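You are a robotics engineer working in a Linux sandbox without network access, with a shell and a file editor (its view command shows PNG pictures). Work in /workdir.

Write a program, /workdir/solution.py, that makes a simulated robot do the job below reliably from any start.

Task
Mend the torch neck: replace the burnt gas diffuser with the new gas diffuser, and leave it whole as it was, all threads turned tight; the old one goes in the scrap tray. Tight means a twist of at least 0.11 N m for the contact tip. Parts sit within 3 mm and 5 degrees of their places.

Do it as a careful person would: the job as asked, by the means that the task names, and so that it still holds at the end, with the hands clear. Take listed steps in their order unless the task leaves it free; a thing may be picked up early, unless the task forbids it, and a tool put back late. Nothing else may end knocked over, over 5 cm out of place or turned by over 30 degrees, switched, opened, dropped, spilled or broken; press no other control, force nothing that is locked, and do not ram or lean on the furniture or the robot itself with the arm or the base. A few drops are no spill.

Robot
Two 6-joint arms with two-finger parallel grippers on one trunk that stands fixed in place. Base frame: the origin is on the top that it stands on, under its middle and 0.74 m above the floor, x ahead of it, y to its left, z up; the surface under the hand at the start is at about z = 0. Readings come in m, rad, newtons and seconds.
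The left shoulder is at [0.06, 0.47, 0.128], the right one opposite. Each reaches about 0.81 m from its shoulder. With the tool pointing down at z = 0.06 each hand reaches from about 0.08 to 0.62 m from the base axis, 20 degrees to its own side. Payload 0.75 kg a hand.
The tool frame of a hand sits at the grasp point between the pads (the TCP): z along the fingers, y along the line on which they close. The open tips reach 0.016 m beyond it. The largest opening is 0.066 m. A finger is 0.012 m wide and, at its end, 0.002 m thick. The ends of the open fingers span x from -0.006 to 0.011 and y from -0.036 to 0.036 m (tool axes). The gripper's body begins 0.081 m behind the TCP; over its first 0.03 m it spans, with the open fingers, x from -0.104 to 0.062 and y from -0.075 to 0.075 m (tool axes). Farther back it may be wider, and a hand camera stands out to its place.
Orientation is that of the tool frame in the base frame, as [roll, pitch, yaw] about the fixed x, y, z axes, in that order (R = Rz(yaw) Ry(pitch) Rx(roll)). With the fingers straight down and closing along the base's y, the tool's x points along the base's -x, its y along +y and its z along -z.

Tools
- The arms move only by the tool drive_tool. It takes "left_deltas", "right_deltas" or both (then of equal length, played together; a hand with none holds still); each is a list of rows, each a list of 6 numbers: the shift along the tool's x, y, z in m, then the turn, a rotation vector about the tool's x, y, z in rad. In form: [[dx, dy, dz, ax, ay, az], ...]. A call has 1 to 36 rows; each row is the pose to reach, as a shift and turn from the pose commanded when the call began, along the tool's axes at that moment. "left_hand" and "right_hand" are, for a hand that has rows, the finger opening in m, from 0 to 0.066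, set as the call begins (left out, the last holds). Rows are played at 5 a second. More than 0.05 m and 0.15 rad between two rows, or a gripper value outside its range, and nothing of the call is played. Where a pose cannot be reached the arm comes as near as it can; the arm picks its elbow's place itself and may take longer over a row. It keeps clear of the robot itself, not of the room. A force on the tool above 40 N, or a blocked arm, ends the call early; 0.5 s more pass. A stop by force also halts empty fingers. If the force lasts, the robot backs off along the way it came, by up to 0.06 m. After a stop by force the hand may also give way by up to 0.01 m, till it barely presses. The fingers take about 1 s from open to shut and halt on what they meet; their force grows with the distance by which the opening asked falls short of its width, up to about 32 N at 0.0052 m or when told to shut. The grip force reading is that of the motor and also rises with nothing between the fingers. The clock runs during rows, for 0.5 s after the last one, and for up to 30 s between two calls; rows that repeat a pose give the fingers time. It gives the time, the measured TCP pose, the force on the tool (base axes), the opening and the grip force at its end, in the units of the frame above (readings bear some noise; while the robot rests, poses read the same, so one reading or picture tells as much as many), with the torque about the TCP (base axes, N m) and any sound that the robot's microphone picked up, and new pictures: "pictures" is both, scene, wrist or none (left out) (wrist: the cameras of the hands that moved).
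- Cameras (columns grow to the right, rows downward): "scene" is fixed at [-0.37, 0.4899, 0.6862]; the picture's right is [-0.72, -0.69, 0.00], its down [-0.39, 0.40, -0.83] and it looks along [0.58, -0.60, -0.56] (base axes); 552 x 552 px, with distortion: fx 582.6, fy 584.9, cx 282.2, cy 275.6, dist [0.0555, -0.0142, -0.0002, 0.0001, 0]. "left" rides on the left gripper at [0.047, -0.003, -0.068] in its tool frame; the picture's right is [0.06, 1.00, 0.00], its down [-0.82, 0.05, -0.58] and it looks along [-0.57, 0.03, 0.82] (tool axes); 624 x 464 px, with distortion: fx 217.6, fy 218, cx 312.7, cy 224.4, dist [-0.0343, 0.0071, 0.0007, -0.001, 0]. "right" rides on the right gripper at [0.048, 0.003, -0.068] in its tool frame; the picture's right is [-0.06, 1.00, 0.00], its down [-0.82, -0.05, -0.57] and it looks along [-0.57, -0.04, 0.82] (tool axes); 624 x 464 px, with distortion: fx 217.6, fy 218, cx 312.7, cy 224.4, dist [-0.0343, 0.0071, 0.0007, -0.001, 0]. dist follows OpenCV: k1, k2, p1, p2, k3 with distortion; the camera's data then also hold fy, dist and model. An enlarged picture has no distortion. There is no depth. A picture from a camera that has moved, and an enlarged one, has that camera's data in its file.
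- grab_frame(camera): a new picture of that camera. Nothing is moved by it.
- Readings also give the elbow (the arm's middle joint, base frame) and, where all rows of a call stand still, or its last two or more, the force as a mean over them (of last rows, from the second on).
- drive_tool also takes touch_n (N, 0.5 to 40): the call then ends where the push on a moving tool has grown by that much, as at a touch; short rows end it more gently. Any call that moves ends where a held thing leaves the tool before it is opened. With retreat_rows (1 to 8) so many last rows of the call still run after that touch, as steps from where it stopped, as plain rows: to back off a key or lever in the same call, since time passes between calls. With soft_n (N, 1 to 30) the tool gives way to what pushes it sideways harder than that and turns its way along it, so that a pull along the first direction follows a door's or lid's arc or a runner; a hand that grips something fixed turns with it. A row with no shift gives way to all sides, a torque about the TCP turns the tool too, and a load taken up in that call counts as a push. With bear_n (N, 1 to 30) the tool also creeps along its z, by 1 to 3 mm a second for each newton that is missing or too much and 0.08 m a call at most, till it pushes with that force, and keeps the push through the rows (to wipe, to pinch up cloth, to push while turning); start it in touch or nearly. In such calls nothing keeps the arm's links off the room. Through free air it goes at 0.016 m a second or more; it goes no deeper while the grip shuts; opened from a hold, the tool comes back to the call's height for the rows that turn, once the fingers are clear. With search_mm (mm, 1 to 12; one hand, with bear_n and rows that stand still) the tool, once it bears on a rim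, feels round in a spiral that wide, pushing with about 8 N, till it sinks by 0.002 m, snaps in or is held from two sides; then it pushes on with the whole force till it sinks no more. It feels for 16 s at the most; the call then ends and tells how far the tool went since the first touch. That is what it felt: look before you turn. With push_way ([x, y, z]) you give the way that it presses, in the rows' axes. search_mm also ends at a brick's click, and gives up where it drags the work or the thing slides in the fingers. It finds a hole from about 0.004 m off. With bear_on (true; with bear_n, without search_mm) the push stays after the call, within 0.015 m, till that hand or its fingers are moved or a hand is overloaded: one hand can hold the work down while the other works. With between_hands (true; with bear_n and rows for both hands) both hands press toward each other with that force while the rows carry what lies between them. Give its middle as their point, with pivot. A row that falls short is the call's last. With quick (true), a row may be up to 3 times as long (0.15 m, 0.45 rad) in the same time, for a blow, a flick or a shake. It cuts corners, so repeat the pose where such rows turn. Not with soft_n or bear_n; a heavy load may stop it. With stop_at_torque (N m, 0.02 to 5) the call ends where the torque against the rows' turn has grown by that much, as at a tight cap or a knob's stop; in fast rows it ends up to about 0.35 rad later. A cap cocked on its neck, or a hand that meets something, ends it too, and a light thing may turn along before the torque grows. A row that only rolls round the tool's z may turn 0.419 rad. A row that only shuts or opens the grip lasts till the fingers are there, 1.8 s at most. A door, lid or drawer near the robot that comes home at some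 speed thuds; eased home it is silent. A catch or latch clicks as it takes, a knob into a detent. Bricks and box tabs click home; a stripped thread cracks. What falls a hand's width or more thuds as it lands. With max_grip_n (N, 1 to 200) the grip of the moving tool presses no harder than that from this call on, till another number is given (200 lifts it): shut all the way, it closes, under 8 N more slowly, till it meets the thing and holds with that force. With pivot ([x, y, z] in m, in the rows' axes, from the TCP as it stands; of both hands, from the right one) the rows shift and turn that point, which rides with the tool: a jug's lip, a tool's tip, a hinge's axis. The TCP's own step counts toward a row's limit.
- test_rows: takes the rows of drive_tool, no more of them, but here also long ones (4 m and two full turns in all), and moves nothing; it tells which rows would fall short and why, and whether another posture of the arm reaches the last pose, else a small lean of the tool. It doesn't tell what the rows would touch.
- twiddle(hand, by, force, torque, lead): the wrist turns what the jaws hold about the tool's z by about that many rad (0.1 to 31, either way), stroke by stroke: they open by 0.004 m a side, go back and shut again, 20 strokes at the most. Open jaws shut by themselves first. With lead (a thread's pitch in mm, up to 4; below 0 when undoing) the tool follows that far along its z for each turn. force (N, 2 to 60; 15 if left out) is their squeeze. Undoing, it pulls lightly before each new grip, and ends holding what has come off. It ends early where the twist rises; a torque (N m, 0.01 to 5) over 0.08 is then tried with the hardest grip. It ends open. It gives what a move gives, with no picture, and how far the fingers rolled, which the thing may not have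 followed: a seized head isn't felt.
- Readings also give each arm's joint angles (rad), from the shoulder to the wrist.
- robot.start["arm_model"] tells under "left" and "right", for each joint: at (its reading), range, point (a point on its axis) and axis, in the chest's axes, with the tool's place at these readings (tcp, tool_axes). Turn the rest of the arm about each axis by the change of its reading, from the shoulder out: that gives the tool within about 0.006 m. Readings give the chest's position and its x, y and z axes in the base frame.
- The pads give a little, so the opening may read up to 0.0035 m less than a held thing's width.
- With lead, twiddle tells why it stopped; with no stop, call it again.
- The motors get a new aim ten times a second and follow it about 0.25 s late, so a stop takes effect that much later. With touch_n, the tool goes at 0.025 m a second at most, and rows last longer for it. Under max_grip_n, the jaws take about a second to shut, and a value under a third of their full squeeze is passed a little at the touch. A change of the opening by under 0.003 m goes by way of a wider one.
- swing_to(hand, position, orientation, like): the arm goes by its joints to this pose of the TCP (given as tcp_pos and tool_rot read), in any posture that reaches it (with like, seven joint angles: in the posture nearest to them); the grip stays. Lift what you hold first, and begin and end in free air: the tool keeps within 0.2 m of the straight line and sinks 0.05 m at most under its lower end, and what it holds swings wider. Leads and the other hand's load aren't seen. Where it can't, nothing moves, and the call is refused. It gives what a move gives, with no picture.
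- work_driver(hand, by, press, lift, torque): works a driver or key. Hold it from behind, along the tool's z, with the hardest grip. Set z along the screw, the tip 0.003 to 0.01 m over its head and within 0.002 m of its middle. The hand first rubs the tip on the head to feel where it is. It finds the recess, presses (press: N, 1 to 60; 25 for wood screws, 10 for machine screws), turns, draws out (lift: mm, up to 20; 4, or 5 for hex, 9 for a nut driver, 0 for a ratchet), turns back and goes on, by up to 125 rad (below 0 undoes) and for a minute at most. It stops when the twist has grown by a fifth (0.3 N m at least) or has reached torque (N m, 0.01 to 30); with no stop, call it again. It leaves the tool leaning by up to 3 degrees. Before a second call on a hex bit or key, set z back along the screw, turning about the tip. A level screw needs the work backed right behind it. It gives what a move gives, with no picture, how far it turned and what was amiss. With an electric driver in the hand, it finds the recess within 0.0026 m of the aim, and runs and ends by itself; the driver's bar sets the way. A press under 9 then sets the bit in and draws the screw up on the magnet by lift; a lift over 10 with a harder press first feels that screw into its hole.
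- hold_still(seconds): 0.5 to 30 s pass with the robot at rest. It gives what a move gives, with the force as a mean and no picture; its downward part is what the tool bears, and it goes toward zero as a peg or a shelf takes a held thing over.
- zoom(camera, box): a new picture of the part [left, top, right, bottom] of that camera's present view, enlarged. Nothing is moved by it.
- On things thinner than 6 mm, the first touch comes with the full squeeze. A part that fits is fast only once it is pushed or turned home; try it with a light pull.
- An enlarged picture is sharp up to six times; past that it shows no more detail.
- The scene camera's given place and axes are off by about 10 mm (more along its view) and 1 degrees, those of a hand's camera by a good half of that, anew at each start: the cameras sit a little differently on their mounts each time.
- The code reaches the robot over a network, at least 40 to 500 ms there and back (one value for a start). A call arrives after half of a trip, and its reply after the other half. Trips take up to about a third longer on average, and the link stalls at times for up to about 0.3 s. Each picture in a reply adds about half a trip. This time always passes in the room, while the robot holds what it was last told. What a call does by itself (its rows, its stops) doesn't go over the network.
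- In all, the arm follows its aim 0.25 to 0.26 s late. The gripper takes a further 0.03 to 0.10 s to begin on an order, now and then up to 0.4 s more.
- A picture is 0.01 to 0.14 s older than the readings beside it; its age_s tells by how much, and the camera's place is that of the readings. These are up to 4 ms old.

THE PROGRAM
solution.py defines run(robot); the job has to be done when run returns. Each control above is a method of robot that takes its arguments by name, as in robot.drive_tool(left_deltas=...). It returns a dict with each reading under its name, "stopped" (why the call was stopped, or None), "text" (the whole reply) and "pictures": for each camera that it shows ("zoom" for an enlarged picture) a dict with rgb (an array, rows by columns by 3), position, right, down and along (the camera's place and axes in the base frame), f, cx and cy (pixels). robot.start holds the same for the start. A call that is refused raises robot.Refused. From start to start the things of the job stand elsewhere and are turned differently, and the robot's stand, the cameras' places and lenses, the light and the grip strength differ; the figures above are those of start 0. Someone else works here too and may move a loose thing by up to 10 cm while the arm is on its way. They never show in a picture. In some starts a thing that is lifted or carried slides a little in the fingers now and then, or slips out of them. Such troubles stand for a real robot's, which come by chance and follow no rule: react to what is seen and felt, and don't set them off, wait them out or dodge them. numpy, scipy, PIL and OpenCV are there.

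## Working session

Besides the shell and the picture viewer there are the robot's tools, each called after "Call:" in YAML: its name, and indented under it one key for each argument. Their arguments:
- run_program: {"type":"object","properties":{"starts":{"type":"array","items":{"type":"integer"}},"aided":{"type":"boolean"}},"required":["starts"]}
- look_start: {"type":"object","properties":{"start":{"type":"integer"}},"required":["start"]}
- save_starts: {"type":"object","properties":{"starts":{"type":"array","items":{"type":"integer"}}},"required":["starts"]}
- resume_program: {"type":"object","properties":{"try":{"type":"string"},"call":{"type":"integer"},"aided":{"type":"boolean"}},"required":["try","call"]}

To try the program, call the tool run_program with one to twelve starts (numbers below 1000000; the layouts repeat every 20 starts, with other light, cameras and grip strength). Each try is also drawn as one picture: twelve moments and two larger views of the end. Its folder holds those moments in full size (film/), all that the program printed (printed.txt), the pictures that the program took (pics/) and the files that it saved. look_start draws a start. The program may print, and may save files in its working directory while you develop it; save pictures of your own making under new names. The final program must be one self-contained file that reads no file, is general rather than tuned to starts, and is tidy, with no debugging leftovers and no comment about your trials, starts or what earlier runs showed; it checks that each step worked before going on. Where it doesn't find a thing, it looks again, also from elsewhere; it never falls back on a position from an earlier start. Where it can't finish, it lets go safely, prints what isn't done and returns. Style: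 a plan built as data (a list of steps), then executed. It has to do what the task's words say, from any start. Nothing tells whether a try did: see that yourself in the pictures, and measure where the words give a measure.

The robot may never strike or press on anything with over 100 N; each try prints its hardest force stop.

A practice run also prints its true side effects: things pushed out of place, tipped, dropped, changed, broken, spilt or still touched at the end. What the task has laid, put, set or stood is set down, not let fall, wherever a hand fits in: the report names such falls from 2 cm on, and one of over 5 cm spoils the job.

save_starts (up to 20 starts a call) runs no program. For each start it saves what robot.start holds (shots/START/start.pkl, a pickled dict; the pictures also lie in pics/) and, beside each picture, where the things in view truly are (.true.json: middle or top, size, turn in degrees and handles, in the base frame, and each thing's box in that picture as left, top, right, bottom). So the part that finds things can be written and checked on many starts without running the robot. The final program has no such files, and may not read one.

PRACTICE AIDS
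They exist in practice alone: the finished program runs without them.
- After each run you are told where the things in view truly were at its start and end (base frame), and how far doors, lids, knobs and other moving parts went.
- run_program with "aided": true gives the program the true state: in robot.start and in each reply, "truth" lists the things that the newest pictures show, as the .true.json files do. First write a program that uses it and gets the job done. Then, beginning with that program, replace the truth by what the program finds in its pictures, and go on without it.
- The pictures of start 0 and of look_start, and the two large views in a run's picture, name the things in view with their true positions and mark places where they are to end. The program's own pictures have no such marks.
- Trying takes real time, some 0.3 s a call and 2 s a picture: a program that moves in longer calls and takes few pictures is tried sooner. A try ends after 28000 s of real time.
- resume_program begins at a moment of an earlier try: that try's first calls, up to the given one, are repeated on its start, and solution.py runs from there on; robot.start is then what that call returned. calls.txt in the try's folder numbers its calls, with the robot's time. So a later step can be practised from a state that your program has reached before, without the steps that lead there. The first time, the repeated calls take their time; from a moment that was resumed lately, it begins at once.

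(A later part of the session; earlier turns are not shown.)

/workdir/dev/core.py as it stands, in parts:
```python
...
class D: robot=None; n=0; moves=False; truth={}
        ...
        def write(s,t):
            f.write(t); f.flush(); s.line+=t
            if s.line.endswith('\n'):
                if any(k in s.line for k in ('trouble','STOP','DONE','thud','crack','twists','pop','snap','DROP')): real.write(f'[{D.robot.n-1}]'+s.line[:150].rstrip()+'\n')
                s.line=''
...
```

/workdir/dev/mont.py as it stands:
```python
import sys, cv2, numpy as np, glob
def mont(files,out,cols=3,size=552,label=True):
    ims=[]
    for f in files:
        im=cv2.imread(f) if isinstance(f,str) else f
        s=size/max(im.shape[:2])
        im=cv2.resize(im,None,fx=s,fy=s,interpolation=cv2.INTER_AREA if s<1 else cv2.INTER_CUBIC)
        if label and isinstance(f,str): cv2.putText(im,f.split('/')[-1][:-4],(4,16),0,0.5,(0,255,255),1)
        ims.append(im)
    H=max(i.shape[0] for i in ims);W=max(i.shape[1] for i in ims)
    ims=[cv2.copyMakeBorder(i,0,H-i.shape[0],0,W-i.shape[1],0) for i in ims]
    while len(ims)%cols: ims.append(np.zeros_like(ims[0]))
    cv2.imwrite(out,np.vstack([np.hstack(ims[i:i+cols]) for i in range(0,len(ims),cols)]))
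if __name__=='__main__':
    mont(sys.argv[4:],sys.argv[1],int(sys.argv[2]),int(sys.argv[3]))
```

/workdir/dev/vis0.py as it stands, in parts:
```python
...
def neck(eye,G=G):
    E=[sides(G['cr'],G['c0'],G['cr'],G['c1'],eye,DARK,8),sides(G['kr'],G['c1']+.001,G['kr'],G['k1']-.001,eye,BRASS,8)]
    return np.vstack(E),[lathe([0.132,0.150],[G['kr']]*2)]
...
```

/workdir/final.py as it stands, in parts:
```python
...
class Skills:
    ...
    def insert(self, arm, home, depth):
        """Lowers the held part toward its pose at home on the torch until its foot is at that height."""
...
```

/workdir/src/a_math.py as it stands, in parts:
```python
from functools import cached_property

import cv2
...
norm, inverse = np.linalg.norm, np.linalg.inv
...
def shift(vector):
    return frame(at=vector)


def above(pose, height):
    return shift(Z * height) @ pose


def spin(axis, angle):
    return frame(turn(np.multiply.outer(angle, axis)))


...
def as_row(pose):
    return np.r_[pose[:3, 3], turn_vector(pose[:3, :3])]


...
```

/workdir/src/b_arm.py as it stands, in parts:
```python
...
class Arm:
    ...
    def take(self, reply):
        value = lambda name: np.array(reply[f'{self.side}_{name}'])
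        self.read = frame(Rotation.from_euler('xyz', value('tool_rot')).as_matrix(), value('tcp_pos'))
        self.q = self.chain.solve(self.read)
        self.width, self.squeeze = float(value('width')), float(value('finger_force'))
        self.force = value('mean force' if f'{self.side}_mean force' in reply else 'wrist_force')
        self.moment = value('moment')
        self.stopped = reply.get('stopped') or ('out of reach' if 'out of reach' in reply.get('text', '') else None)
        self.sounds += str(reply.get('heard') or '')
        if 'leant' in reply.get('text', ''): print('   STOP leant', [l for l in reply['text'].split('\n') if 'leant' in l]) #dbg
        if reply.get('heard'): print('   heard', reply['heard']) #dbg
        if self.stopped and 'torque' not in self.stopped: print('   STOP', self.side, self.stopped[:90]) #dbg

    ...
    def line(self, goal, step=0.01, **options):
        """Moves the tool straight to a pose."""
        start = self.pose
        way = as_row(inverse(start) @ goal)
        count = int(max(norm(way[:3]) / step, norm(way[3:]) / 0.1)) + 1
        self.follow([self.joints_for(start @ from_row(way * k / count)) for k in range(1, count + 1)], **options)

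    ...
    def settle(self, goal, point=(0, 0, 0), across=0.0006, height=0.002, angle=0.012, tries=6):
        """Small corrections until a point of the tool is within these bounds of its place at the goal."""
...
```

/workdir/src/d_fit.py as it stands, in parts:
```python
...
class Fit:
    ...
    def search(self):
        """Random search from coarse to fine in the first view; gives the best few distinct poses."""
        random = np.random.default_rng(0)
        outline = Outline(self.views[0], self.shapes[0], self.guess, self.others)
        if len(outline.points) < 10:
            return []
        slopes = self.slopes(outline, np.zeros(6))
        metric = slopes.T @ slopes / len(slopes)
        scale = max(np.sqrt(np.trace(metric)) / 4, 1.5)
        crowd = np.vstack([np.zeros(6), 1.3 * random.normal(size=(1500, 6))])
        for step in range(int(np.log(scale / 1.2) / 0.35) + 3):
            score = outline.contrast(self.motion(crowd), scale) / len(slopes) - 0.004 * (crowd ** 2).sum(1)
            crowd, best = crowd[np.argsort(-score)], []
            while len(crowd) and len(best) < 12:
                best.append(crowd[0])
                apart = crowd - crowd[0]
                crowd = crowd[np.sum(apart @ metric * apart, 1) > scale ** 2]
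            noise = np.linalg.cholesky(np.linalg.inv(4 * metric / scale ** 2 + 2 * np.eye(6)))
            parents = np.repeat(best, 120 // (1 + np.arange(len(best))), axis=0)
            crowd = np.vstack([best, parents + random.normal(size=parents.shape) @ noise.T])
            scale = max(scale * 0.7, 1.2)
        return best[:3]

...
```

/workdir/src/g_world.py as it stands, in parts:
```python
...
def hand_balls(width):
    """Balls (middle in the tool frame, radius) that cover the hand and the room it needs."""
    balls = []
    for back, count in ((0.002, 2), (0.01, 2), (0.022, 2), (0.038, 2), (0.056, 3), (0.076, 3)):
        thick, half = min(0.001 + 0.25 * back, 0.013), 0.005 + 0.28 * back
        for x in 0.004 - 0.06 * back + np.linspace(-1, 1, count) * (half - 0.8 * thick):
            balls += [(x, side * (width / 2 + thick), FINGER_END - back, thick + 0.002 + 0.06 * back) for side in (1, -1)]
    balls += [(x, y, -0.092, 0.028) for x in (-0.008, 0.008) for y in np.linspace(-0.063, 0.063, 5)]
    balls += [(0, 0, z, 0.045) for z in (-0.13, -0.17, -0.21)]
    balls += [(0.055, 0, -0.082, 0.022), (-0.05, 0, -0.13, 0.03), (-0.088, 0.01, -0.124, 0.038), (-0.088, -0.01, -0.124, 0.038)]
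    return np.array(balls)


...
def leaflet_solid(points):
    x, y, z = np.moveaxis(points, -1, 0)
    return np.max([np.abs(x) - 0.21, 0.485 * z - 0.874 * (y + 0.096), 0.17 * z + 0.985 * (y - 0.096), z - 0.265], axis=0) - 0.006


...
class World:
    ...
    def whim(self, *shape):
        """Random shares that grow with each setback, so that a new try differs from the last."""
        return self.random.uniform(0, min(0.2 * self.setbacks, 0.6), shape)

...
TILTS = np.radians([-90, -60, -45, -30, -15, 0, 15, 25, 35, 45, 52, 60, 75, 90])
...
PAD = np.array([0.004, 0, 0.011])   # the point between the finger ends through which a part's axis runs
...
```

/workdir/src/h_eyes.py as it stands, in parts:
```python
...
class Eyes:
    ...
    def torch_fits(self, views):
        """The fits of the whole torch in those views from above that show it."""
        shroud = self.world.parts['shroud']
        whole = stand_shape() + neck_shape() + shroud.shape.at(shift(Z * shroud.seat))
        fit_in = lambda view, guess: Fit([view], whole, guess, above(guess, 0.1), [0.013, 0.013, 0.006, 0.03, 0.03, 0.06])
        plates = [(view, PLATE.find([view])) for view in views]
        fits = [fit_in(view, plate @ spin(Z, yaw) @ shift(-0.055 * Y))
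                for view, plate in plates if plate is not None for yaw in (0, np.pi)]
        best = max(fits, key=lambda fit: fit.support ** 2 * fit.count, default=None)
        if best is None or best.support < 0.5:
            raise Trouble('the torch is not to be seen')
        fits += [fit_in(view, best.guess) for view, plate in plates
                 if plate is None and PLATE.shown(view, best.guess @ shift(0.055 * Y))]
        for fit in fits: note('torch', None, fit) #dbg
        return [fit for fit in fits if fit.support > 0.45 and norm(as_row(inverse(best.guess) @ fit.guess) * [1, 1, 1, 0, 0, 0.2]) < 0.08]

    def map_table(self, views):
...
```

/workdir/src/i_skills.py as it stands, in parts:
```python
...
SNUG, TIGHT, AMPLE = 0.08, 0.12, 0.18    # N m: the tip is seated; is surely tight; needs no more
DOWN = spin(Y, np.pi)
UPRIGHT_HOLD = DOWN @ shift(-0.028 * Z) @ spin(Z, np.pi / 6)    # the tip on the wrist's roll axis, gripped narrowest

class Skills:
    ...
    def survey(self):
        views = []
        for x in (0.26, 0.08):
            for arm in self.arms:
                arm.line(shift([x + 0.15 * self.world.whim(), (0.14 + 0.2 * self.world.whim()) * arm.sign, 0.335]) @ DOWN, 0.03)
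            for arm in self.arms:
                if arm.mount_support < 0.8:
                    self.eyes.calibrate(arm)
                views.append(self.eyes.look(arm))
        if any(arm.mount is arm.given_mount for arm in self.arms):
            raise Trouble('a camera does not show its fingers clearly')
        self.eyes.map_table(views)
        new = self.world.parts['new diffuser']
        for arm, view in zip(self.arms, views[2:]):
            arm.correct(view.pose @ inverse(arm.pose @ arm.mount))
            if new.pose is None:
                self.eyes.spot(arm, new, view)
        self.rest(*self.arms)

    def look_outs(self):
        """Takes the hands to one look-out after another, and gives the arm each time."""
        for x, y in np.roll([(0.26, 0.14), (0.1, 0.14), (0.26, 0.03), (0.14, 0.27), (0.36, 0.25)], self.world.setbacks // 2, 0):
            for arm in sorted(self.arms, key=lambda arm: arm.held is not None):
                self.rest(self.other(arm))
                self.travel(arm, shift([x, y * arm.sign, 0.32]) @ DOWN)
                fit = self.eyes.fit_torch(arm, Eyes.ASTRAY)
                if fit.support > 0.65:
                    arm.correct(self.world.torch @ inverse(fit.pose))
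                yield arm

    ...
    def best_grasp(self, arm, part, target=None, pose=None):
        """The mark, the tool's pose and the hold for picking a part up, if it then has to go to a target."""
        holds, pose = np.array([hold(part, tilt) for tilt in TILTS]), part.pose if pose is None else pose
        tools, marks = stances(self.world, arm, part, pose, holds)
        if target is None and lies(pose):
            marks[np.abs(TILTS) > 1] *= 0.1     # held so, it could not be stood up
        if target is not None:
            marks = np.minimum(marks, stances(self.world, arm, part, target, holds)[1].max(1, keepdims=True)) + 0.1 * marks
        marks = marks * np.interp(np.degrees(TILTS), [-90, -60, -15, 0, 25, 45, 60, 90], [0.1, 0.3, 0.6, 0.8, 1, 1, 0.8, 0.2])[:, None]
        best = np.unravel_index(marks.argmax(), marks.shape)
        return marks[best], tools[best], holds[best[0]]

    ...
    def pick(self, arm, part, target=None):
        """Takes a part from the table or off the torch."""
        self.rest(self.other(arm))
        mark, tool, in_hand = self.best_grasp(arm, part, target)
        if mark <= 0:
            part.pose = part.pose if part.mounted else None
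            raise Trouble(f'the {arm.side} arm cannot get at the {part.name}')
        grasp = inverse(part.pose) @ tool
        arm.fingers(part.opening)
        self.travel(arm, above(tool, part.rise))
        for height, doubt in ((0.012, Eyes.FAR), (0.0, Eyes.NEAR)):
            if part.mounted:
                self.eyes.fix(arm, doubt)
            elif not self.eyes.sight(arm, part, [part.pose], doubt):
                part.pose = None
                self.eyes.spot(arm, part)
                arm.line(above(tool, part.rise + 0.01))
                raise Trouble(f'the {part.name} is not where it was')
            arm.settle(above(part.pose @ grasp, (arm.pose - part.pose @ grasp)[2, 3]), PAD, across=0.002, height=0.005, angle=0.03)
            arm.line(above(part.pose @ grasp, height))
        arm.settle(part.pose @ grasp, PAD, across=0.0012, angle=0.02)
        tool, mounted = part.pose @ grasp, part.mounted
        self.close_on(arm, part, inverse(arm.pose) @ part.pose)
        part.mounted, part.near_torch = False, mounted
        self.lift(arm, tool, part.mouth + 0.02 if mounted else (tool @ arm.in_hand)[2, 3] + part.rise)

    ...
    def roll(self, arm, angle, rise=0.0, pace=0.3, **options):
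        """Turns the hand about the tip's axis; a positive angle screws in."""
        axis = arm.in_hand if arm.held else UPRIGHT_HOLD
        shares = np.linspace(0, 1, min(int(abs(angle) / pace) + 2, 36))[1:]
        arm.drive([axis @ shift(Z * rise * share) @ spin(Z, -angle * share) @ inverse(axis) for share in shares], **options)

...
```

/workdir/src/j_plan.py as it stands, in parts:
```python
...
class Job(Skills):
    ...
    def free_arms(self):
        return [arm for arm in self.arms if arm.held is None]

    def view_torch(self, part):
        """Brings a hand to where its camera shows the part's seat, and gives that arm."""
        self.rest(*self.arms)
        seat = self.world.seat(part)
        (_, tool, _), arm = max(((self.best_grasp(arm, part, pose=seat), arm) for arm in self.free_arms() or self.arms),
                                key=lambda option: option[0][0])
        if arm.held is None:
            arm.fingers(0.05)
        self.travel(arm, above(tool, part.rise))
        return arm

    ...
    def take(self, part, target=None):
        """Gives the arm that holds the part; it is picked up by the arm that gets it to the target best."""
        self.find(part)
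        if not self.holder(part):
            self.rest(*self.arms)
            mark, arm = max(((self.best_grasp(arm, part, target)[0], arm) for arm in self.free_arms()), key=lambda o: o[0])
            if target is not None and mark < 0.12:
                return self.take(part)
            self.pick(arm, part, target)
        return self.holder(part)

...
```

View /workdir/runs/064_start70/film.png

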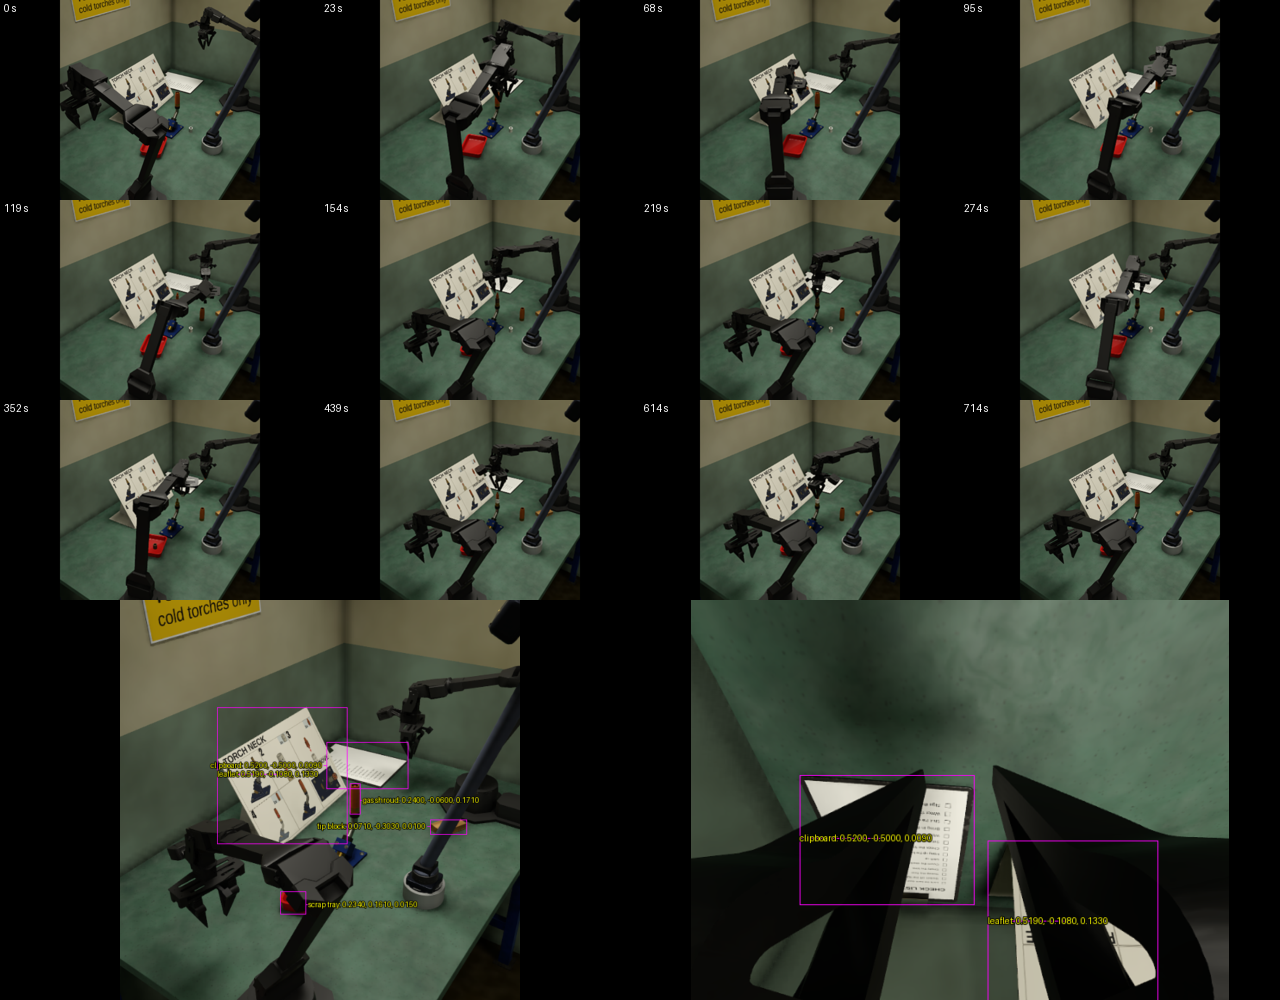

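```bash
cd /workdir && cat > dev/unused.py <<'E'
import ast,re,collections
s=open('/workdir/final.py').read(); t=ast.parse(s)
loads=collections.Counter()
for n in ast.walk(t):
    if isinstance(n,ast.Name) and isinstance(n.ctx,ast.Load): loads[n.id]+=1
    if isinstance(n,ast.Attribute) and isinstance(n.ctx,ast.Load): loads[n.attr]+=1
for n in ast.walk(t):
    if isinstance(n,(ast.FunctionDef,ast.ClassDef)) and not loads[n.name] and not n.name.startswith('__'): print('def',n.name,n.lineno)
    if isinstance(n,ast.Attribute) and isinstance(n.ctx,ast.Store) and not loads[n.attr]: print('attr',n.attr,n.lineno)
    if isinstance(n,ast.Name) and isinstance(n.ctx,ast.Store) and not loads[n.id] and n.id!='_': print('name',n.id,n.lineno)
    if isinstance(n,ast.FunctionDef):
        used={m.id for m in ast.walk(n) if isinstance(m,ast.Name) and isinstance(m.ctx,ast.Load)}
        for m in [a.arg for a in n.args.args]+[m.id for m in ast.walk(n) if isinstance(m,ast.Name) and isinstance(m.ctx,ast.Store)]:
            if m not in used and m not in('self','_'): print('local',n.name,m)
for i,l in enumerate(s.split('\n'),1):
    if len(l)>124: print(i,len(l),l.strip()[:70])
E
python dev/unused.py; cat src/c_solid.py src/f_colour.py
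python - <<'E'
import sys,glob,cv2
sys.path.insert(0,'/workdir/dev')
from mont import mont
fs=sorted(glob.glob('/workdir/runs/064_start64/pics/*_zoom.png'))
pick=fs[-16:-12]+fs[-12:-8]+fs[-4:]
ims=[]
for f in pick:
    im=cv2.imread(f); cv2.putText(im,f.split('/')[-1],(5,30),0,1,(255,255,0),2); ims.append(im)
mont(ims,'/workdir/dev/a.png',4,300)
E
```

```text
local search step
local pick in_hand
attr squeeze 132
812 128 balls += [(0.055, 0, -0.082, 0.022), (-0.05, 0, -0.13, 0.03), (-0.088,
838 129 return np.max([np.abs(x) - 0.21, 0.485 * z - 0.874 * (y + 0.096), 0.17
1039 138 return [fit for fit in fits if fit.support > 0.45 and norm(as_row(inve
1255 128 arm.line(shift([x + 0.15 * self.world.whim(), (0.14 + 0.2 * self.world
1272 128 for x, y in np.roll([(0.26, 0.14), (0.1, 0.14), (0.26, 0.03), (0.14, 0
1299 135 marks = marks * np.interp(np.degrees(TILTS), [-90, -60, -15, 0, 25, 45
1365 131 arm.settle(above(part.pose @ grasp, (arm.pose - part.pose @ grasp)[2, 


# ---------------------------------------------------------------- solids
# A solid is a function that gives the signed distance of points from it.

def box(pose, half):
    back = inverse(pose)

    def distance(points):
        out = np.abs(apply(back, points)) - half
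        return norm(np.maximum(out, 0), axis=-1) + np.minimum(out.max(-1), 0)
    return distance


def rod(a, b, radius):
    a, along = np.asarray(a, float), np.subtract(b, a)

    def distance(points):
        share = np.clip((points - a) @ along / (along @ along), 0, 1)
        return norm(points - a - share[..., None] * along, axis=-1) - radius
    return distance


def drum(pose, radius, height):
    back = inverse(pose)

    def distance(points):
        local = apply(back, points)
        out = np.stack([norm(local[..., :2], axis=-1) - radius, np.abs(local[..., 2] - height / 2) - height / 2], -1)
        return norm(np.maximum(out, 0), axis=-1) + np.minimum(out.max(-1), 0)
    return distance


def placed(pose, solid, shrunk=0.0):
    back = inverse(pose)
    return lambda points: solid(apply(back, points)) + shrunk


def union(solids):
    solids = list(solids)
    return lambda points: np.min([solid(points) for solid in solids], axis=0)


def fingers_solid(width):
    """The two wedge-shaped fingers, in the tool frame."""
    def distance(points):
        x, y, back = points[..., 0], np.abs(points[..., 1]) - width / 2, FINGER_END - points[..., 2]
        return np.max([-back, -y, x - 0.0092 - 0.2 * back, -x - 0.0012 - 0.36 * back, y - 0.002 - 0.55 * back], axis=0)
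    return distance


# ---------------------------------------------------------------- finding things by their colour

def colour_masks(view):
    """Which pixels have which colour, judged against the green of the table."""
    red, green, blue = np.moveaxis(np.log(cv2.GaussianBlur(view.rgb, (0, 0), 0.6) + 5), -1, 0)
    tones = np.stack([red - green, blue - green, green], -1)
    table = (tones[..., 0] < -0.1) & (tones[..., 1] < -0.05) & (green > 3.3)
    table[int(view.centre[1]):] &= table[:int(view.centre[1])].sum() < 5000
    red, blue, light = np.moveaxis(tones - (np.median(tones[table], 0) if table.any() else (-0.2, -0.2, 4.5)), -1, 0)
    return {'table': (np.abs(red) < 0.15) & (np.abs(blue) < 0.15) & (light > -0.9),
            'blue': (blue > 0.28) & (red < 0.3) & (light > -1.7) & (light < 0.1),
            'red': (red > 0.5) & (blue > -0.12) & (light > -2.2),
            'wood': (red > 0.33) & (red < 0.7) & (blue < 0) & (light > -0.45),
            'white': (red > 0.1) & (red < 0.36) & (blue > -0.02) & (light > 0.2),
            'brown': (red > 0.45) & (blue < -0.12) & (light > -1.9),
            'soot': (red > 0.22) & (red < 0.85) & (blue < 0.03) & (light < -0.35)}


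def on_table(x, y, yaw=0.0):
    return frame(turn(np.multiply.outer(yaw, Z)), np.stack([x, y, 0 * x], -1))


def within_work_area(points):
    return (points[..., 0] > -0.2) & (points[..., 0] < 0.6) & (np.abs(points[..., 1]) < 0.52)


class Panel:
    """A coloured rectangle on a thing that stands on the table."""

    def __init__(self, colour, pose, half, rim):
        steps = np.linspace(-1, 1, 7)
        grid = np.array([(a, b, 0) for a in steps for b in steps])
        border = grid[np.abs(grid).max(1) == 1]
        half, rim = np.append(half, 0), np.array([rim, rim, 0])
        self.colour, self.height, self.size = colour, pose[2, 3], half.max()
        self.inside = apply(pose, np.vstack([grid * (half - 0.4 * rim), border * (half - rim)]))
        self.outside = apply(pose, np.vstack([border * (half + 0.6 * rim), border * (half + 1.5 * rim)]))

    def score(self, views, places):
        poses, total = on_table(*places.T), 0
        for view in views:
            own, table = view.masks[self.colour].astype('f4'), view.masks['table']
            for points, sign in ((self.inside, 1), (self.outside, -0.7)):
                pixels = view.pixels(points @ np.swapaxes(poses[:, :3, :3], 1, 2) + poses[:, None, :3, 3])
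                total = total + sign * (view.sample(own - table, pixels) * view.shows(pixels)).mean(1)
        return total

    def shown(self, view, pose):
        return self.score([view], np.array([[pose[0, 3], pose[1, 3], np.arctan2(pose[1, 0], pose[0, 0])]]))[0] > 0

    def find(self, views):
        """The thing's pose, or None."""
        random, seeds = np.random.default_rng(0), [np.zeros((0, 3))]
        for view in views:
            pixels = np.argwhere(view.masks[self.colour])[:, ::-1].astype(float)
            if len(pixels):
                points = view.on_level(random.choice(pixels, 3000), self.height)
                seeds.append(points[within_work_area(points)][:1600 // len(views)])
        places = np.vstack(seeds)
        if not len(places):
            return None
        places[:, 2] = random.uniform(-np.pi, np.pi, len(places))
        for step in range(10):
            best = places[np.argsort(-self.score(views, places))[:max(40 - 5 * step, 5)]]
            spread = np.array([self.size, self.size, 1.3]) * 0.3 * 0.7 ** step
            places = np.vstack([best, random.choice(best, 400) + random.normal(size=(400, 3)) * spread])
        place = best.mean(0) if np.ptp(best, axis=0).max() < 0.05 else best[0]
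        scores = [self.score([view], place[None])[0] for view in views]
        print('   panel', self.colour, place, np.round(scores, 2)) if len(views) > 1 else None #dbg
        return on_table(*place) if max(scores) > 0.75 and sum(scores) > 0.4 else None


PLATE = Panel('blue', shift([0, 0, 0.008]), (0.04, 0.06), 0.012)
TRAY = Panel('red', shift([0, 0, 0.025]), (0.065, 0.05), 0.012)
BLOCK = Panel('wood', shift([0, 0, 0.02]), (0.045, 0.025), 0.01)
LEAFLET = Panel('white', shift([0, -0.0225, 0.133]) @ spin(X, 1.064), (0.21, 0.1515), 0.02)
```

View /workdir/dev/a.png

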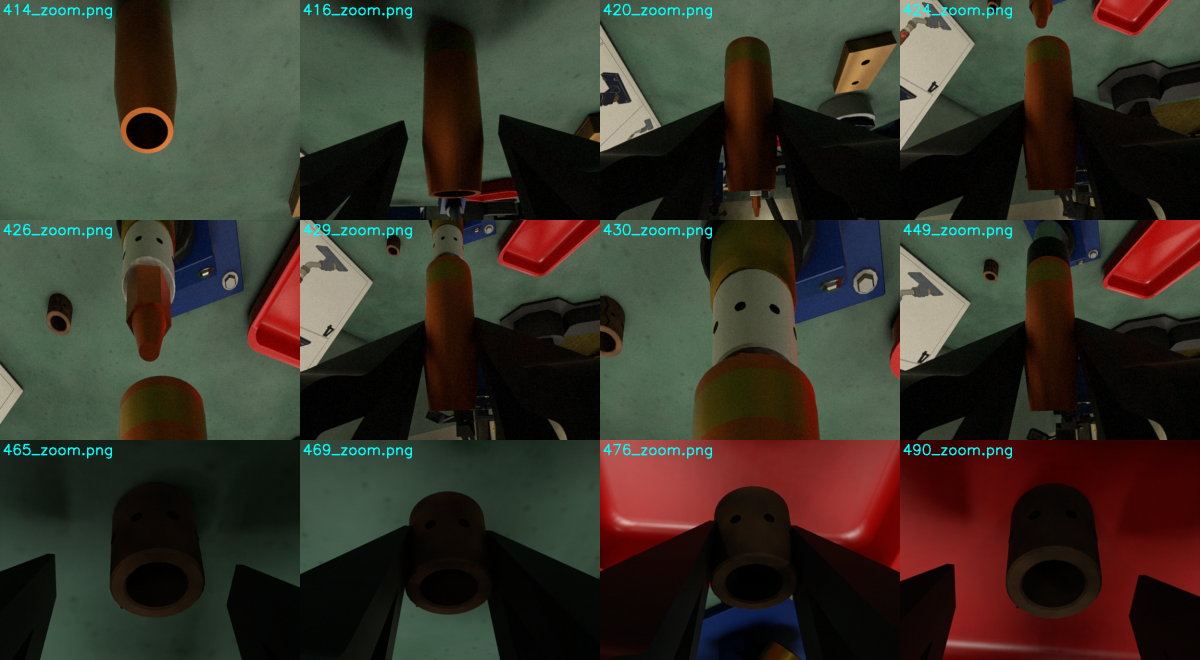

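```bash
cd /workdir && python - <<'E'
def sub(p,old,new):
    s=open(p).read(); assert s.count(old)==1,(p,old,s.count(old)); open(p,'w').write(s.replace(old,new))
sub('src/a_math.py','from functools import cached_property\n','''"""Replaces the gas diffuser of a torch neck.

One hand unscrews the contact tip and keeps it while the other changes the diffuser. The arms' readings
are only roughly right, so before each grasp and each fit the hand's camera matches edge models of the
parts to its picture, and the arm's pose is corrected by that. The plan stands at the end of the file.
"""
from functools import cached_property
''')
sub('src/b_arm.py',"""        self.width, self.squeeze = float(value('width')), float(value('finger_force'))
""","""        self.width = float(value('width'))
        self.squeeze = float(value('finger_force')) #dbg
""")
sub('src/d_fit.py',"for step in range(int(np.log(scale","for _ in range(int(np.log(scale")
sub('src/i_skills.py',"mark, tool, in_hand = self.best_grasp(arm, part, target)","mark, tool = self.best_grasp(arm, part, target)")
sub('src/i_skills.py',"return marks[best], tools[best], holds[best[0]]","return marks[best], tools[best]")
sub('src/i_skills.py',"The mark, the tool's pose and the hold for picking","The mark and the tool's pose for picking")
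sub('src/j_plan.py',"""        (_, tool, _), arm = max(((self.best_grasp(arm, part, pose=seat), arm) for arm in self.free_arms() or self.arms),
                                key=lambda option: option[0][0])""","""        (_, tool), arm = max(((self.best_grasp(arm, part, pose=seat), arm) for arm in self.free_arms() or self.arms),
                             key=lambda option: option[0][0])""")
sub('src/j_plan.py',"""            mark, arm = max(((self.best_grasp(arm, part, target)[0], arm) for arm in self.free_arms()), key=lambda o: o[0])
""","""            mark, arm = max(((self.best_grasp(arm, part, target)[0], arm) for arm in self.free_arms()),
                            key=lambda option: option[0])
""")
sub('src/g_world.py',"""    balls += [(0.055, 0, -0.082, 0.022), (-0.05, 0, -0.13, 0.03), (-0.088, 0.01, -0.124, 0.038), (-0.088, -0.01, -0.124, 0.038)]
""","""    balls += [(0.055, 0, -0.082, 0.022), (-0.05, 0, -0.13, 0.03)]
    balls += [(-0.088, y, -0.124, 0.038) for y in (0.01, -0.01)]
""")
sub('src/g_world.py',"""    return np.max([np.abs(x) - 0.21, 0.485 * z - 0.874 * (y + 0.096), 0.17 * z + 0.985 * (y - 0.096), z - 0.265], axis=0) - 0.006
""","""    front, back = 0.485 * z - 0.874 * (y + 0.096), 0.17 * z + 0.985 * (y - 0.096)
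    return np.max([np.abs(x) - 0.21, front, back, z - 0.265], axis=0) - 0.006
""")
sub('src/h_eyes.py',"""        return [fit for fit in fits if fit.support > 0.45 and norm(as_row(inverse(best.guess) @ fit.guess) * [1, 1, 1, 0, 0, 0.2]) < 0.08]
""","""        apart = lambda fit: norm(as_row(inverse(best.guess) @ fit.guess) * [1, 1, 1, 0, 0, 0.2])
        return [fit for fit in fits if fit.support > 0.45 and apart(fit) < 0.08]
""")
sub('src/i_skills.py',"""                arm.line(shift([x + 0.15 * self.world.whim(), (0.14 + 0.2 * self.world.whim()) * arm.sign, 0.335]) @ DOWN, 0.03)
""","""                place = [x + 0.15 * self.world.whim(), (0.14 + 0.2 * self.world.whim()) * arm.sign, 0.335]
                arm.line(shift(place) @ DOWN, step=0.03)
""")
sub('src/i_skills.py',"""        for x, y in np.roll([(0.26, 0.14), (0.1, 0.14), (0.26, 0.03), (0.14, 0.27), (0.36, 0.25)], self.world.setbacks // 2, 0):
""","""        for x, y in np.roll(LOOK_OUTS, self.world.setbacks // 2, axis=0):
""")
sub('src/i_skills.py',"""DOWN = spin(Y, np.pi)
""","""LOOK_OUTS = [(0.26, 0.14), (0.1, 0.14), (0.26, 0.03), (0.14, 0.27), (0.36, 0.25)]    # of the left hand; mirrored for the right
DOWN = spin(Y, np.pi)
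""".replace("    # of the left hand; mirrored for the right","    # mirrored for the right hand"))
sub('src/i_skills.py',"""        marks = marks * np.interp(np.degrees(TILTS), [-90, -60, -15, 0, 25, 45, 60, 90], [0.1, 0.3, 0.6, 0.8, 1, 1, 0.8, 0.2])[:, None]
""","""        liking = np.interp(np.degrees(TILTS), [-90, -60, -15, 0, 25, 45, 60, 90], [0.1, 0.3, 0.6, 0.8, 1, 1, 0.8, 0.2])
        marks = marks * liking[:, None]
""")
sub('src/i_skills.py',"""            arm.settle(above(part.pose @ grasp, (arm.pose - part.pose @ grasp)[2, 3]), PAD, across=0.002, height=0.005, angle=0.03)
            arm.line(above(part.pose @ grasp, height))
        arm.settle(part.pose @ grasp, PAD, across=0.0012, angle=0.02)
        tool, mounted = part.pose @ grasp, part.mounted
        self.close_on""","""            tool = part.pose @ grasp
            arm.settle(above(tool, (arm.pose - tool)[2, 3]), PAD, across=0.002, height=0.005, angle=0.03)
            arm.line(above(tool, height))
        arm.settle(tool, PAD, across=0.0012, angle=0.02)
        mounted = part.mounted
        self.close_on""")
E
python dev/build.py; python dev/unused.py; grep -n "best_grasp" src/*.py | cut -c1-150; cp dev/devsol.py solution.py
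```

```text
1799 lines, longest 124
src/i_skills.py:103:    def best_grasp(self, arm, part, target=None, pose=None):
src/i_skills.py:163:        mark, tool = self.best_grasp(arm, part, target)
src/j_plan.py:16:        (_, tool), arm = max(((self.best_grasp(arm, part, pose=seat), arm) for arm in self.free_arms() or self.arms),
src/j_plan.py:36:            mark, arm = max(((self.best_grasp(arm, part, target)[0], arm) for arm in self.free_arms()),
src/j_plan.py:75:        if self.tip_arm.held is part or (part.pose is not None and self.best_grasp(helper, part, seat)[0] < least):
```

Call:
run_program:
  starts: [62,71,72,74,75,76,77,78,79,80,82,84]

```text
start 62: the program ran to its end; ended at 898 s after 451 calls; force stops 0; side effects: none; picture: runs/065_start62/film.png
truly, at the start (base frame, m): gas diffuser middle [0.118, -0.215, 0.012], turned 131.0 degrees; contact tip middle [0.29, -0.01, 0.187], turned -90.0 degrees; gas shroud middle [0.29, -0.01, 0.171], turned -90.0 degrees; scrap tray top [0.254, 0.243, 0.004], turned -106.0 degrees; scrap tray middle [0.254, 0.243, 0.015], turned -106.0 degrees; tip block middle [0.357, -0.241, 0.01], turned -83.0 degrees; clipboard middle [0.57, -0.45, 0.009], turned -86.0 degrees; leaflet middle [0.544, -0.068, 0.133], turned -88.0 degrees
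truly, at the end (base frame, m): gas diffuser middle [0.29, -0.011, 0.162], turned 138.0 degrees; contact tip middle [0.29, -0.01, 0.187], turned 107.0 degrees; gas shroud middle [0.29, -0.01, 0.171], turned -45.0 degrees; burnt gas diffuser middle [0.253, 0.245, 0.016], turned -46.0 degrees; scrap tray top [0.256, 0.241, 0.004], turned -106.0 degrees; scrap tray middle [0.256, 0.241, 0.015], turned -106.0 degrees; tip block middle [0.357, -0.241, 0.01], turned -83.0 degrees; clipboard middle [0.57, -0.45, 0.009], turned -86.0 degrees
[33]   heard pop
[368]   twists 0.13 14 28.7
[383]   twists 0.23 2 29.2
[441]   heard snap
[451]DONE 452 cpu 30

start 71: the program ran to its end; ended at 917 s after 516 calls; force stops 0; side effects: none; picture: runs/065_start71/film.png
truly, at the start (base frame, m): gas diffuser middle [0.234, -0.116, 0.012], turned 88.0 degrees; contact tip middle [0.24, -0.06, 0.187], turned -90.0 degrees; gas shroud middle [0.24, -0.06, 0.171], turned -90.0 degrees; scrap tray top [0.154, 0.193, 0.004], turned -86.0 degrees; leaflet middle [0.455, 0.042, 0.133], turned -73.0 degrees; tip block middle [0.181, -0.297, 0.01], turned -72.0 degrees
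truly, at the end (base frame, m): gas diffuser middle [0.24, -0.06, 0.162], turned 19.0 degrees; contact tip middle [0.24, -0.06, 0.187], turned 125.0 degrees; gas shroud middle [0.24, -0.06, 0.171], turned -91.0 degrees; burnt gas diffuser middle [0.149, 0.198, 0.016], turned -26.0 degrees; scrap tray top [0.154, 0.193, 0.004], turned -86.0 degrees; tip block middle [0.181, -0.297, 0.01], turned -72.0 degrees; scrap tray middle [0.154, 0.193, 0.015], turned -86.0 degrees; clipboard middle [0.52, -0.5, 0.009], turned -86.0 degrees; leaflet middle [0.455, 0.042, 0.133], turned -73.0 degrees
[39]   heard pop
[378]   twists 0.16 14 27.4
[452]   twists 0.18 14 26.5
[504]   heard snap
[516]DONE 517 cpu 34

start 72: the program ran to its end; ended at 797 s after 397 calls; force stops 0; side effects: none; picture: runs/065_start72/film.png
truly, at the start (base frame, m): gas diffuser middle [0.308, 0.083, 0.012], turned -104.0 degrees; contact tip middle [0.24, -0.06, 0.187], turned -90.0 degrees; gas shroud middle [0.24, -0.06, 0.171], turned -90.0 degrees; scrap tray top [0.112, 0.162, 0.004], turned -112.0 degrees; scrap tray middle [0.112, 0.162, 0.015], turned -112.0 degrees; clipboard middle [0.52, -0.5, 0.009], turned -86.0 degrees; leaflet middle [0.562, 0.042, 0.133], turned -86.0 degrees
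truly, at the end (base frame, m): gas diffuser middle [0.24, -0.061, 0.162], turned -151.0 degrees; contact tip middle [0.24, -0.06, 0.187], turned 129.0 degrees; gas shroud middle [0.24, -0.06, 0.171], turned -30.0 degrees; burnt gas diffuser middle [0.109, 0.163, 0.016], turned -37.0 degrees; scrap tray top [0.112, 0.161, 0.004], turned -112.0 degrees; clipboard middle [0.52, -0.5, 0.009], turned -86.0 degrees; tip block middle [0.095, -0.18, 0.01], turned -82.0 degrees; scrap tray middle [0.112, 0.161, 0.015], turned -112.0 degrees
[39]   heard pop
[334]   twists 0.19 7 32.9
[385]   heard snap
[397]DONE 398 cpu 25

start 74: the program ran to its end; ended at 728 s after 415 calls; force stops 0; side effects: none; picture: runs/065_start74/film.png
truly, at the start (base frame, m): gas diffuser middle [0.154, -0.02, 0.012], turned -147.0 degrees; gas shroud middle [0.24, 0.04, 0.171], turned -90.0 degrees; scrap tray top [0.187, 0.29, 0.004], turned -52.0 degrees; scrap tray middle [0.187, 0.29, 0.015], turned -52.0 degrees; leaflet middle [0.51, 0.142, 0.133], turned -79.0 degrees; clipboard middle [0.52, -0.4, 0.009], turned -86.0 degrees
truly, at the end (base frame, m): gas shroud middle [0.24, 0.04, 0.171], turned -86.0 degrees; burnt gas diffuser middle [0.181, 0.282, 0.016], turned -141.0 degrees; scrap tray top [0.187, 0.289, 0.004], turned -52.0 degrees; scrap tray middle [0.187, 0.289, 0.015], turned -52.0 degrees; clipboard middle [0.52, -0.4, 0.009], turned -86.0 degrees; leaflet middle [0.51, 0.142, 0.133], turned -79.0 degrees; tip block middle [0.065, -0.104, 0.01], turned -81.0 degrees
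[36]   heard pop
[315]   twists 0.19 7 33.3
[366]   heard snap
[415]DONE 416 cpu 30

start 75: the program ran to its end; ended at 806 s after 424 calls; force stops 0; side effects: none; picture: runs/065_start75/film.png
truly, at the start (base frame, m): gas diffuser middle [0.187, -0.093, 0.012], turned -108.0 degrees; contact tip middle [0.24, -0.06, 0.187], turned -90.0 degrees; gas shroud middle [0.24, -0.06, 0.171], turned -90.0 degrees; scrap tray top [0.231, 0.16, 0.004], turned -120.0 degrees; leaflet middle [0.447, 0.066, 0.133], turned -85.0 degrees; tip block middle [0.09, -0.238, 0.01], turned -114.0 degrees
truly, at the end (base frame, m): gas diffuser middle [0.241, -0.06, 0.162], turned 178.0 degrees; contact tip middle [0.24, -0.06, 0.187], turned 132.0 degrees; gas shroud middle [0.24, -0.06, 0.171], turned 167.0 degrees; burnt gas diffuser middle [0.231, 0.162, 0.016], turned -46.0 degrees; scrap tray top [0.233, 0.158, 0.004], turned -120.0 degrees; tip block middle [0.09, -0.238, 0.01], turned -114.0 degrees; scrap tray middle [0.233, 0.158, 0.015], turned -120.0 degrees; clipboard middle [0.52, -0.5, 0.009], turned -86.0 degrees; leaflet middle [0.447, 0.066, 0.133], turned -85.0 degrees
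[44]   heard pop
[49]   STOP left stopped in row 17 (left hand): the held thing left the tool; the commanded pose is now the
[51]  trouble: the shroud has slipped out of the fingers
[359]   twists 0.18 8 33.1
[409]   heard snap
[424]DONE 425 cpu 37

start 76: the program ran to its end; ended at 835 s after 474 calls; force stops 0; side effects: none; picture: runs/065_start76/film.png
truly, at the start (base frame, m): gas diffuser middle [0.036, -0.102, 0.012], turned 131.0 degrees; contact tip middle [0.14, -0.06, 0.187], turned -90.0 degrees; gas shroud middle [0.14, -0.06, 0.171], turned -90.0 degrees; scrap tray top [0.073, 0.194, 0.004], turned -84.0 degrees; leaflet middle [0.423, -0.021, 0.133], turned -97.0 degrees; tip block middle [0.069, -0.33, 0.01], turned -87.0 degrees
truly, at the end (base frame, m): gas diffuser middle [0.14, -0.06, 0.162], turned 126.0 degrees; contact tip middle [0.14, -0.06, 0.187], turned 127.0 degrees; gas shroud middle [0.14, -0.06, 0.171], turned 178.0 degrees; burnt gas diffuser middle [0.079, 0.191, 0.016], turned -175.0 degrees; scrap tray top [0.073, 0.191, 0.004], turned -84.0 degrees; clipboard middle [0.42, -0.5, 0.009], turned -86.0 degrees; tip block middle [0.069, -0.33, 0.01], turned -87.0 degrees; scrap tray middle [0.073, 0.191, 0.015], turned -84.0 degrees; leaflet middle [0.423, -0.021, 0.133], turned -97.0 degrees
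[38]   heard pop
[387]   twists 0.17 14 28.5
[406]   twists 0.2 3 28.2
[463]   heard snap
[474]DONE 475 cpu 28

start 77: the program ran to its end; ended at 706 s after 410 calls; force stops 0; side effects: none; picture: runs/065_start77/film.png
truly, at the start (base frame, m): gas diffuser middle [0.163, -0.088, 0.012], turned -88.0 degrees; contact tip middle [0.24, 0.04, 0.187], turned -90.0 degrees; gas shroud middle [0.24, 0.04, 0.171], turned -90.0 degrees; scrap tray top [0.107, 0.151, 0.004], turned -123.0 degrees; leaflet middle [0.48, 0.093, 0.133], turned -106.0 degrees; scrap tray middle [0.107, 0.151, 0.015], turned -123.0 degrees; clipboard middle [0.52, -0.4, 0.009], turned -86.0 degrees; tip block middle [0.244, -0.206, 0.01], turned -98.0 degrees
truly, at the end (base frame, m): gas diffuser middle [0.24, 0.04, 0.162], turned -106.0 degrees; contact tip middle [0.24, 0.04, 0.187], turned 131.0 degrees; gas shroud middle [0.24, 0.04, 0.171], turned -104.0 degrees; burnt gas diffuser middle [0.105, 0.159, 0.016], turned -33.0 degrees; scrap tray top [0.107, 0.152, 0.004], turned -123.0 degrees; tip block middle [0.244, -0.206, 0.01], turned -98.0 degrees; clipboard middle [0.52, -0.4, 0.009], turned -86.0 degrees; scrap tray middle [0.107, 0.152, 0.015], turned -123.0 degrees; leaflet middle [0.48, 0.093, 0.133], turned -106.0 degrees
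[42]   heard pop
[354]   twists 0.22 7 33.4
[400]   heard snap
[410]DONE 411 cpu 26

start 78: the program ran to its end; ended at 843 s after 426 calls; force stops 0; side effects: none; picture: runs/065_start78/film.png
truly, at the start (base frame, m): gas diffuser middle [0.088, -0.117, 0.012], turned -34.0 degrees; contact tip middle [0.14, -0.06, 0.187], turned -90.0 degrees; gas shroud middle [0.14, -0.06, 0.171], turned -90.0 degrees; scrap tray top [0.036, 0.158, 0.004], turned -83.0 degrees; leaflet middle [0.408, -0.049, 0.133], turned -106.0 degrees; tip block middle [0.081, -0.227, 0.01], turned -110.0 degrees
truly, at the end (base frame, m): gas diffuser middle [0.14, -0.06, 0.162], turned -73.0 degrees; contact tip middle [0.14, -0.06, 0.187], turned 131.0 degrees; gas shroud middle [0.14, -0.06, 0.171], turned 174.0 degrees; burnt gas diffuser middle [0.039, 0.161, 0.016], turned -173.0 degrees; scrap tray top [0.036, 0.157, 0.004], turned -83.0 degrees; clipboard middle [0.42, -0.5, 0.009], turned -86.0 degrees; tip block middle [0.081, -0.227, 0.01], turned -110.0 degrees; scrap tray middle [0.036, 0.157, 0.015], turned -83.0 degrees; leaflet middle [0.408, -0.049, 0.133], turned -106.0 degrees
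[39]   heard pop
[362]   twists 0.19 7 33.0
[411]   heard snap
[426]DONE 427 cpu 29

start 79: the program ran to its end; ended at 758 s after 418 calls; force stops 1, the hardest at 40 N; side effects: none; picture: runs/065_start79/film.png
truly, at the start (base frame, m): gas diffuser middle [0.208, -0.043, 0.012], turned -83.0 degrees; contact tip middle [0.34, -0.06, 0.187], turned -90.0 degrees; gas shroud middle [0.34, -0.06, 0.171], turned -90.0 degrees; scrap tray top [0.206, 0.084, 0.004], turned -115.0 degrees; tip block middle [0.32, -0.275, 0.01], turned -81.0 degrees; scrap tray middle [0.206, 0.084, 0.015], turned -115.0 degrees; leaflet middle [0.526, 0.023, 0.133], turned -99.0 degrees
truly, at the end (base frame, m): gas diffuser middle [0.339, -0.06, 0.162], turned -82.0 degrees; contact tip middle [0.34, -0.06, 0.187], turned 131.0 degrees; gas shroud middle [0.34, -0.06, 0.171], turned -77.0 degrees; burnt gas diffuser middle [0.207, 0.089, 0.016], turned -55.0 degrees; scrap tray top [0.207, 0.083, 0.004], turned -115.0 degrees; tip block middle [0.32, -0.275, 0.01], turned -81.0 degrees; scrap tray middle [0.207, 0.083, 0.015], turned -115.0 degrees; clipboard middle [0.62, -0.5, 0.009], turned -86.0 degrees
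[39]   heard pop
[237]   STOP right stopped in row 2 (right hand): the force on the tool passed its limit at 40 N (the reading
[245]  trouble: the thread has not caught
[356]   twists 0.25 5 32.4
[409]   heard snap
[418]DONE 419 cpu 26

start 80: the program ran to its end; ended at 694 s after 411 calls; force stops 0; side effects: none; picture: runs/065_start80/film.png
truly, at the start (base frame, m): gas diffuser middle [0.087, 0.031, 0.012], turned 157.0 degrees; contact tip middle [0.19, -0.06, 0.187], turned -90.0 degrees; gas shroud middle [0.19, -0.06, 0.171], turned -90.0 degrees; scrap tray top [0.14, 0.156, 0.004], turned -63.0 degrees; leaflet middle [0.368, -0.056, 0.133], turned -95.0 degrees; scrap tray middle [0.14, 0.156, 0.015], turned -63.0 degrees; tip block middle [0.189, -0.285, 0.01], turned -92.0 degrees
truly, at the end (base frame, m): gas diffuser middle [0.19, -0.059, 0.162], turned -163.0 degrees; contact tip middle [0.19, -0.06, 0.187], turned 130.0 degrees; gas shroud middle [0.19, -0.06, 0.171], turned -150.0 degrees; burnt gas diffuser middle [0.145, 0.158, 0.016], turned -168.0 degrees; scrap tray top [0.14, 0.155, 0.004], turned -63.0 degrees; tip block middle [0.189, -0.285, 0.01], turned -92.0 degrees; clipboard middle [0.47, -0.5, 0.009], turned -86.0 degrees; scrap tray middle [0.14, 0.155, 0.015], turned -63.0 degrees; leaflet middle [0.368, -0.056, 0.133], turned -95.0 degrees
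[38]   heard pop
[344]   twists 0.2 9 32.5
[401]   heard snap
[411]DONE 412 cpu 27

start 82: the program ran to its end; ended at 828 s after 470 calls; force stops 0; side effects: none; picture: runs/065_start82/film.png
truly, at the start (base frame, m): gas diffuser middle [0.118, -0.215, 0.012], turned 131.0 degrees; contact tip middle [0.29, -0.01, 0.187], turned -90.0 degrees; gas shroud middle [0.29, -0.01, 0.171], turned -90.0 degrees; scrap tray top [0.254, 0.243, 0.004], turned -106.0 degrees; scrap tray middle [0.254, 0.243, 0.015], turned -106.0 degrees; tip block middle [0.357, -0.241, 0.01], turned -83.0 degrees; clipboard middle [0.57, -0.45, 0.009], turned -86.0 degrees; leaflet middle [0.544, -0.068, 0.133], turned -88.0 degrees
truly, at the end (base frame, m): gas diffuser middle [0.291, -0.009, 0.162], turned 162.0 degrees; contact tip middle [0.29, -0.01, 0.187], turned 26.0 degrees; gas shroud middle [0.29, -0.01, 0.171], turned -90.0 degrees; scrap tray middle [0.256, 0.242, 0.015], turned -106.0 degrees; tip block middle [0.357, -0.241, 0.01], turned -83.0 degrees; clipboard middle [0.57, -0.45, 0.009], turned -86.0 degrees
[36]   heard pop
[232]   heard thud
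[239]  trouble: the tip is not to be seen on the torch
[414]   twists 0.18 9 33.2
[459]   heard snap
[470]DONE 471 cpu 33

start 84: the program ran to its end; ended at 755 s after 442 calls; force stops 0; side effects: none; picture: runs/065_start84/film.png
truly, at the start (base frame, m): gas diffuser middle [0.167, -0.071, 0.012], turned 136.0 degrees; gas shroud middle [0.19, 0.04, 0.171], turned -90.0 degrees; scrap tray top [0.074, 0.166, 0.004], turned -130.0 degrees; clipboard middle [0.47, -0.4, 0.009], turned -86.0 degrees; scrap tray middle [0.074, 0.166, 0.015], turned -130.0 degrees; leaflet middle [0.482, -0.041, 0.133], turned -93.0 degrees
truly, at the end (base frame, m): gas shroud middle [0.19, 0.04, 0.171], turned -131.0 degrees; burnt gas diffuser middle [0.069, 0.168, 0.016], turned -10.0 degrees; scrap tray top [0.074, 0.163, 0.004], turned -130.0 degrees; clipboard middle [0.47, -0.4, 0.009], turned -86.0 degrees; scrap tray middle [0.074, 0.163, 0.015], turned -130.0 degrees; tip block middle [0.068, -0.115, 0.01], turned -63.0 degrees
[36]   heard pop
[352]   twists 0.19 10 32.4
[400]   heard snap
[442]DONE 443 cpu 29
```

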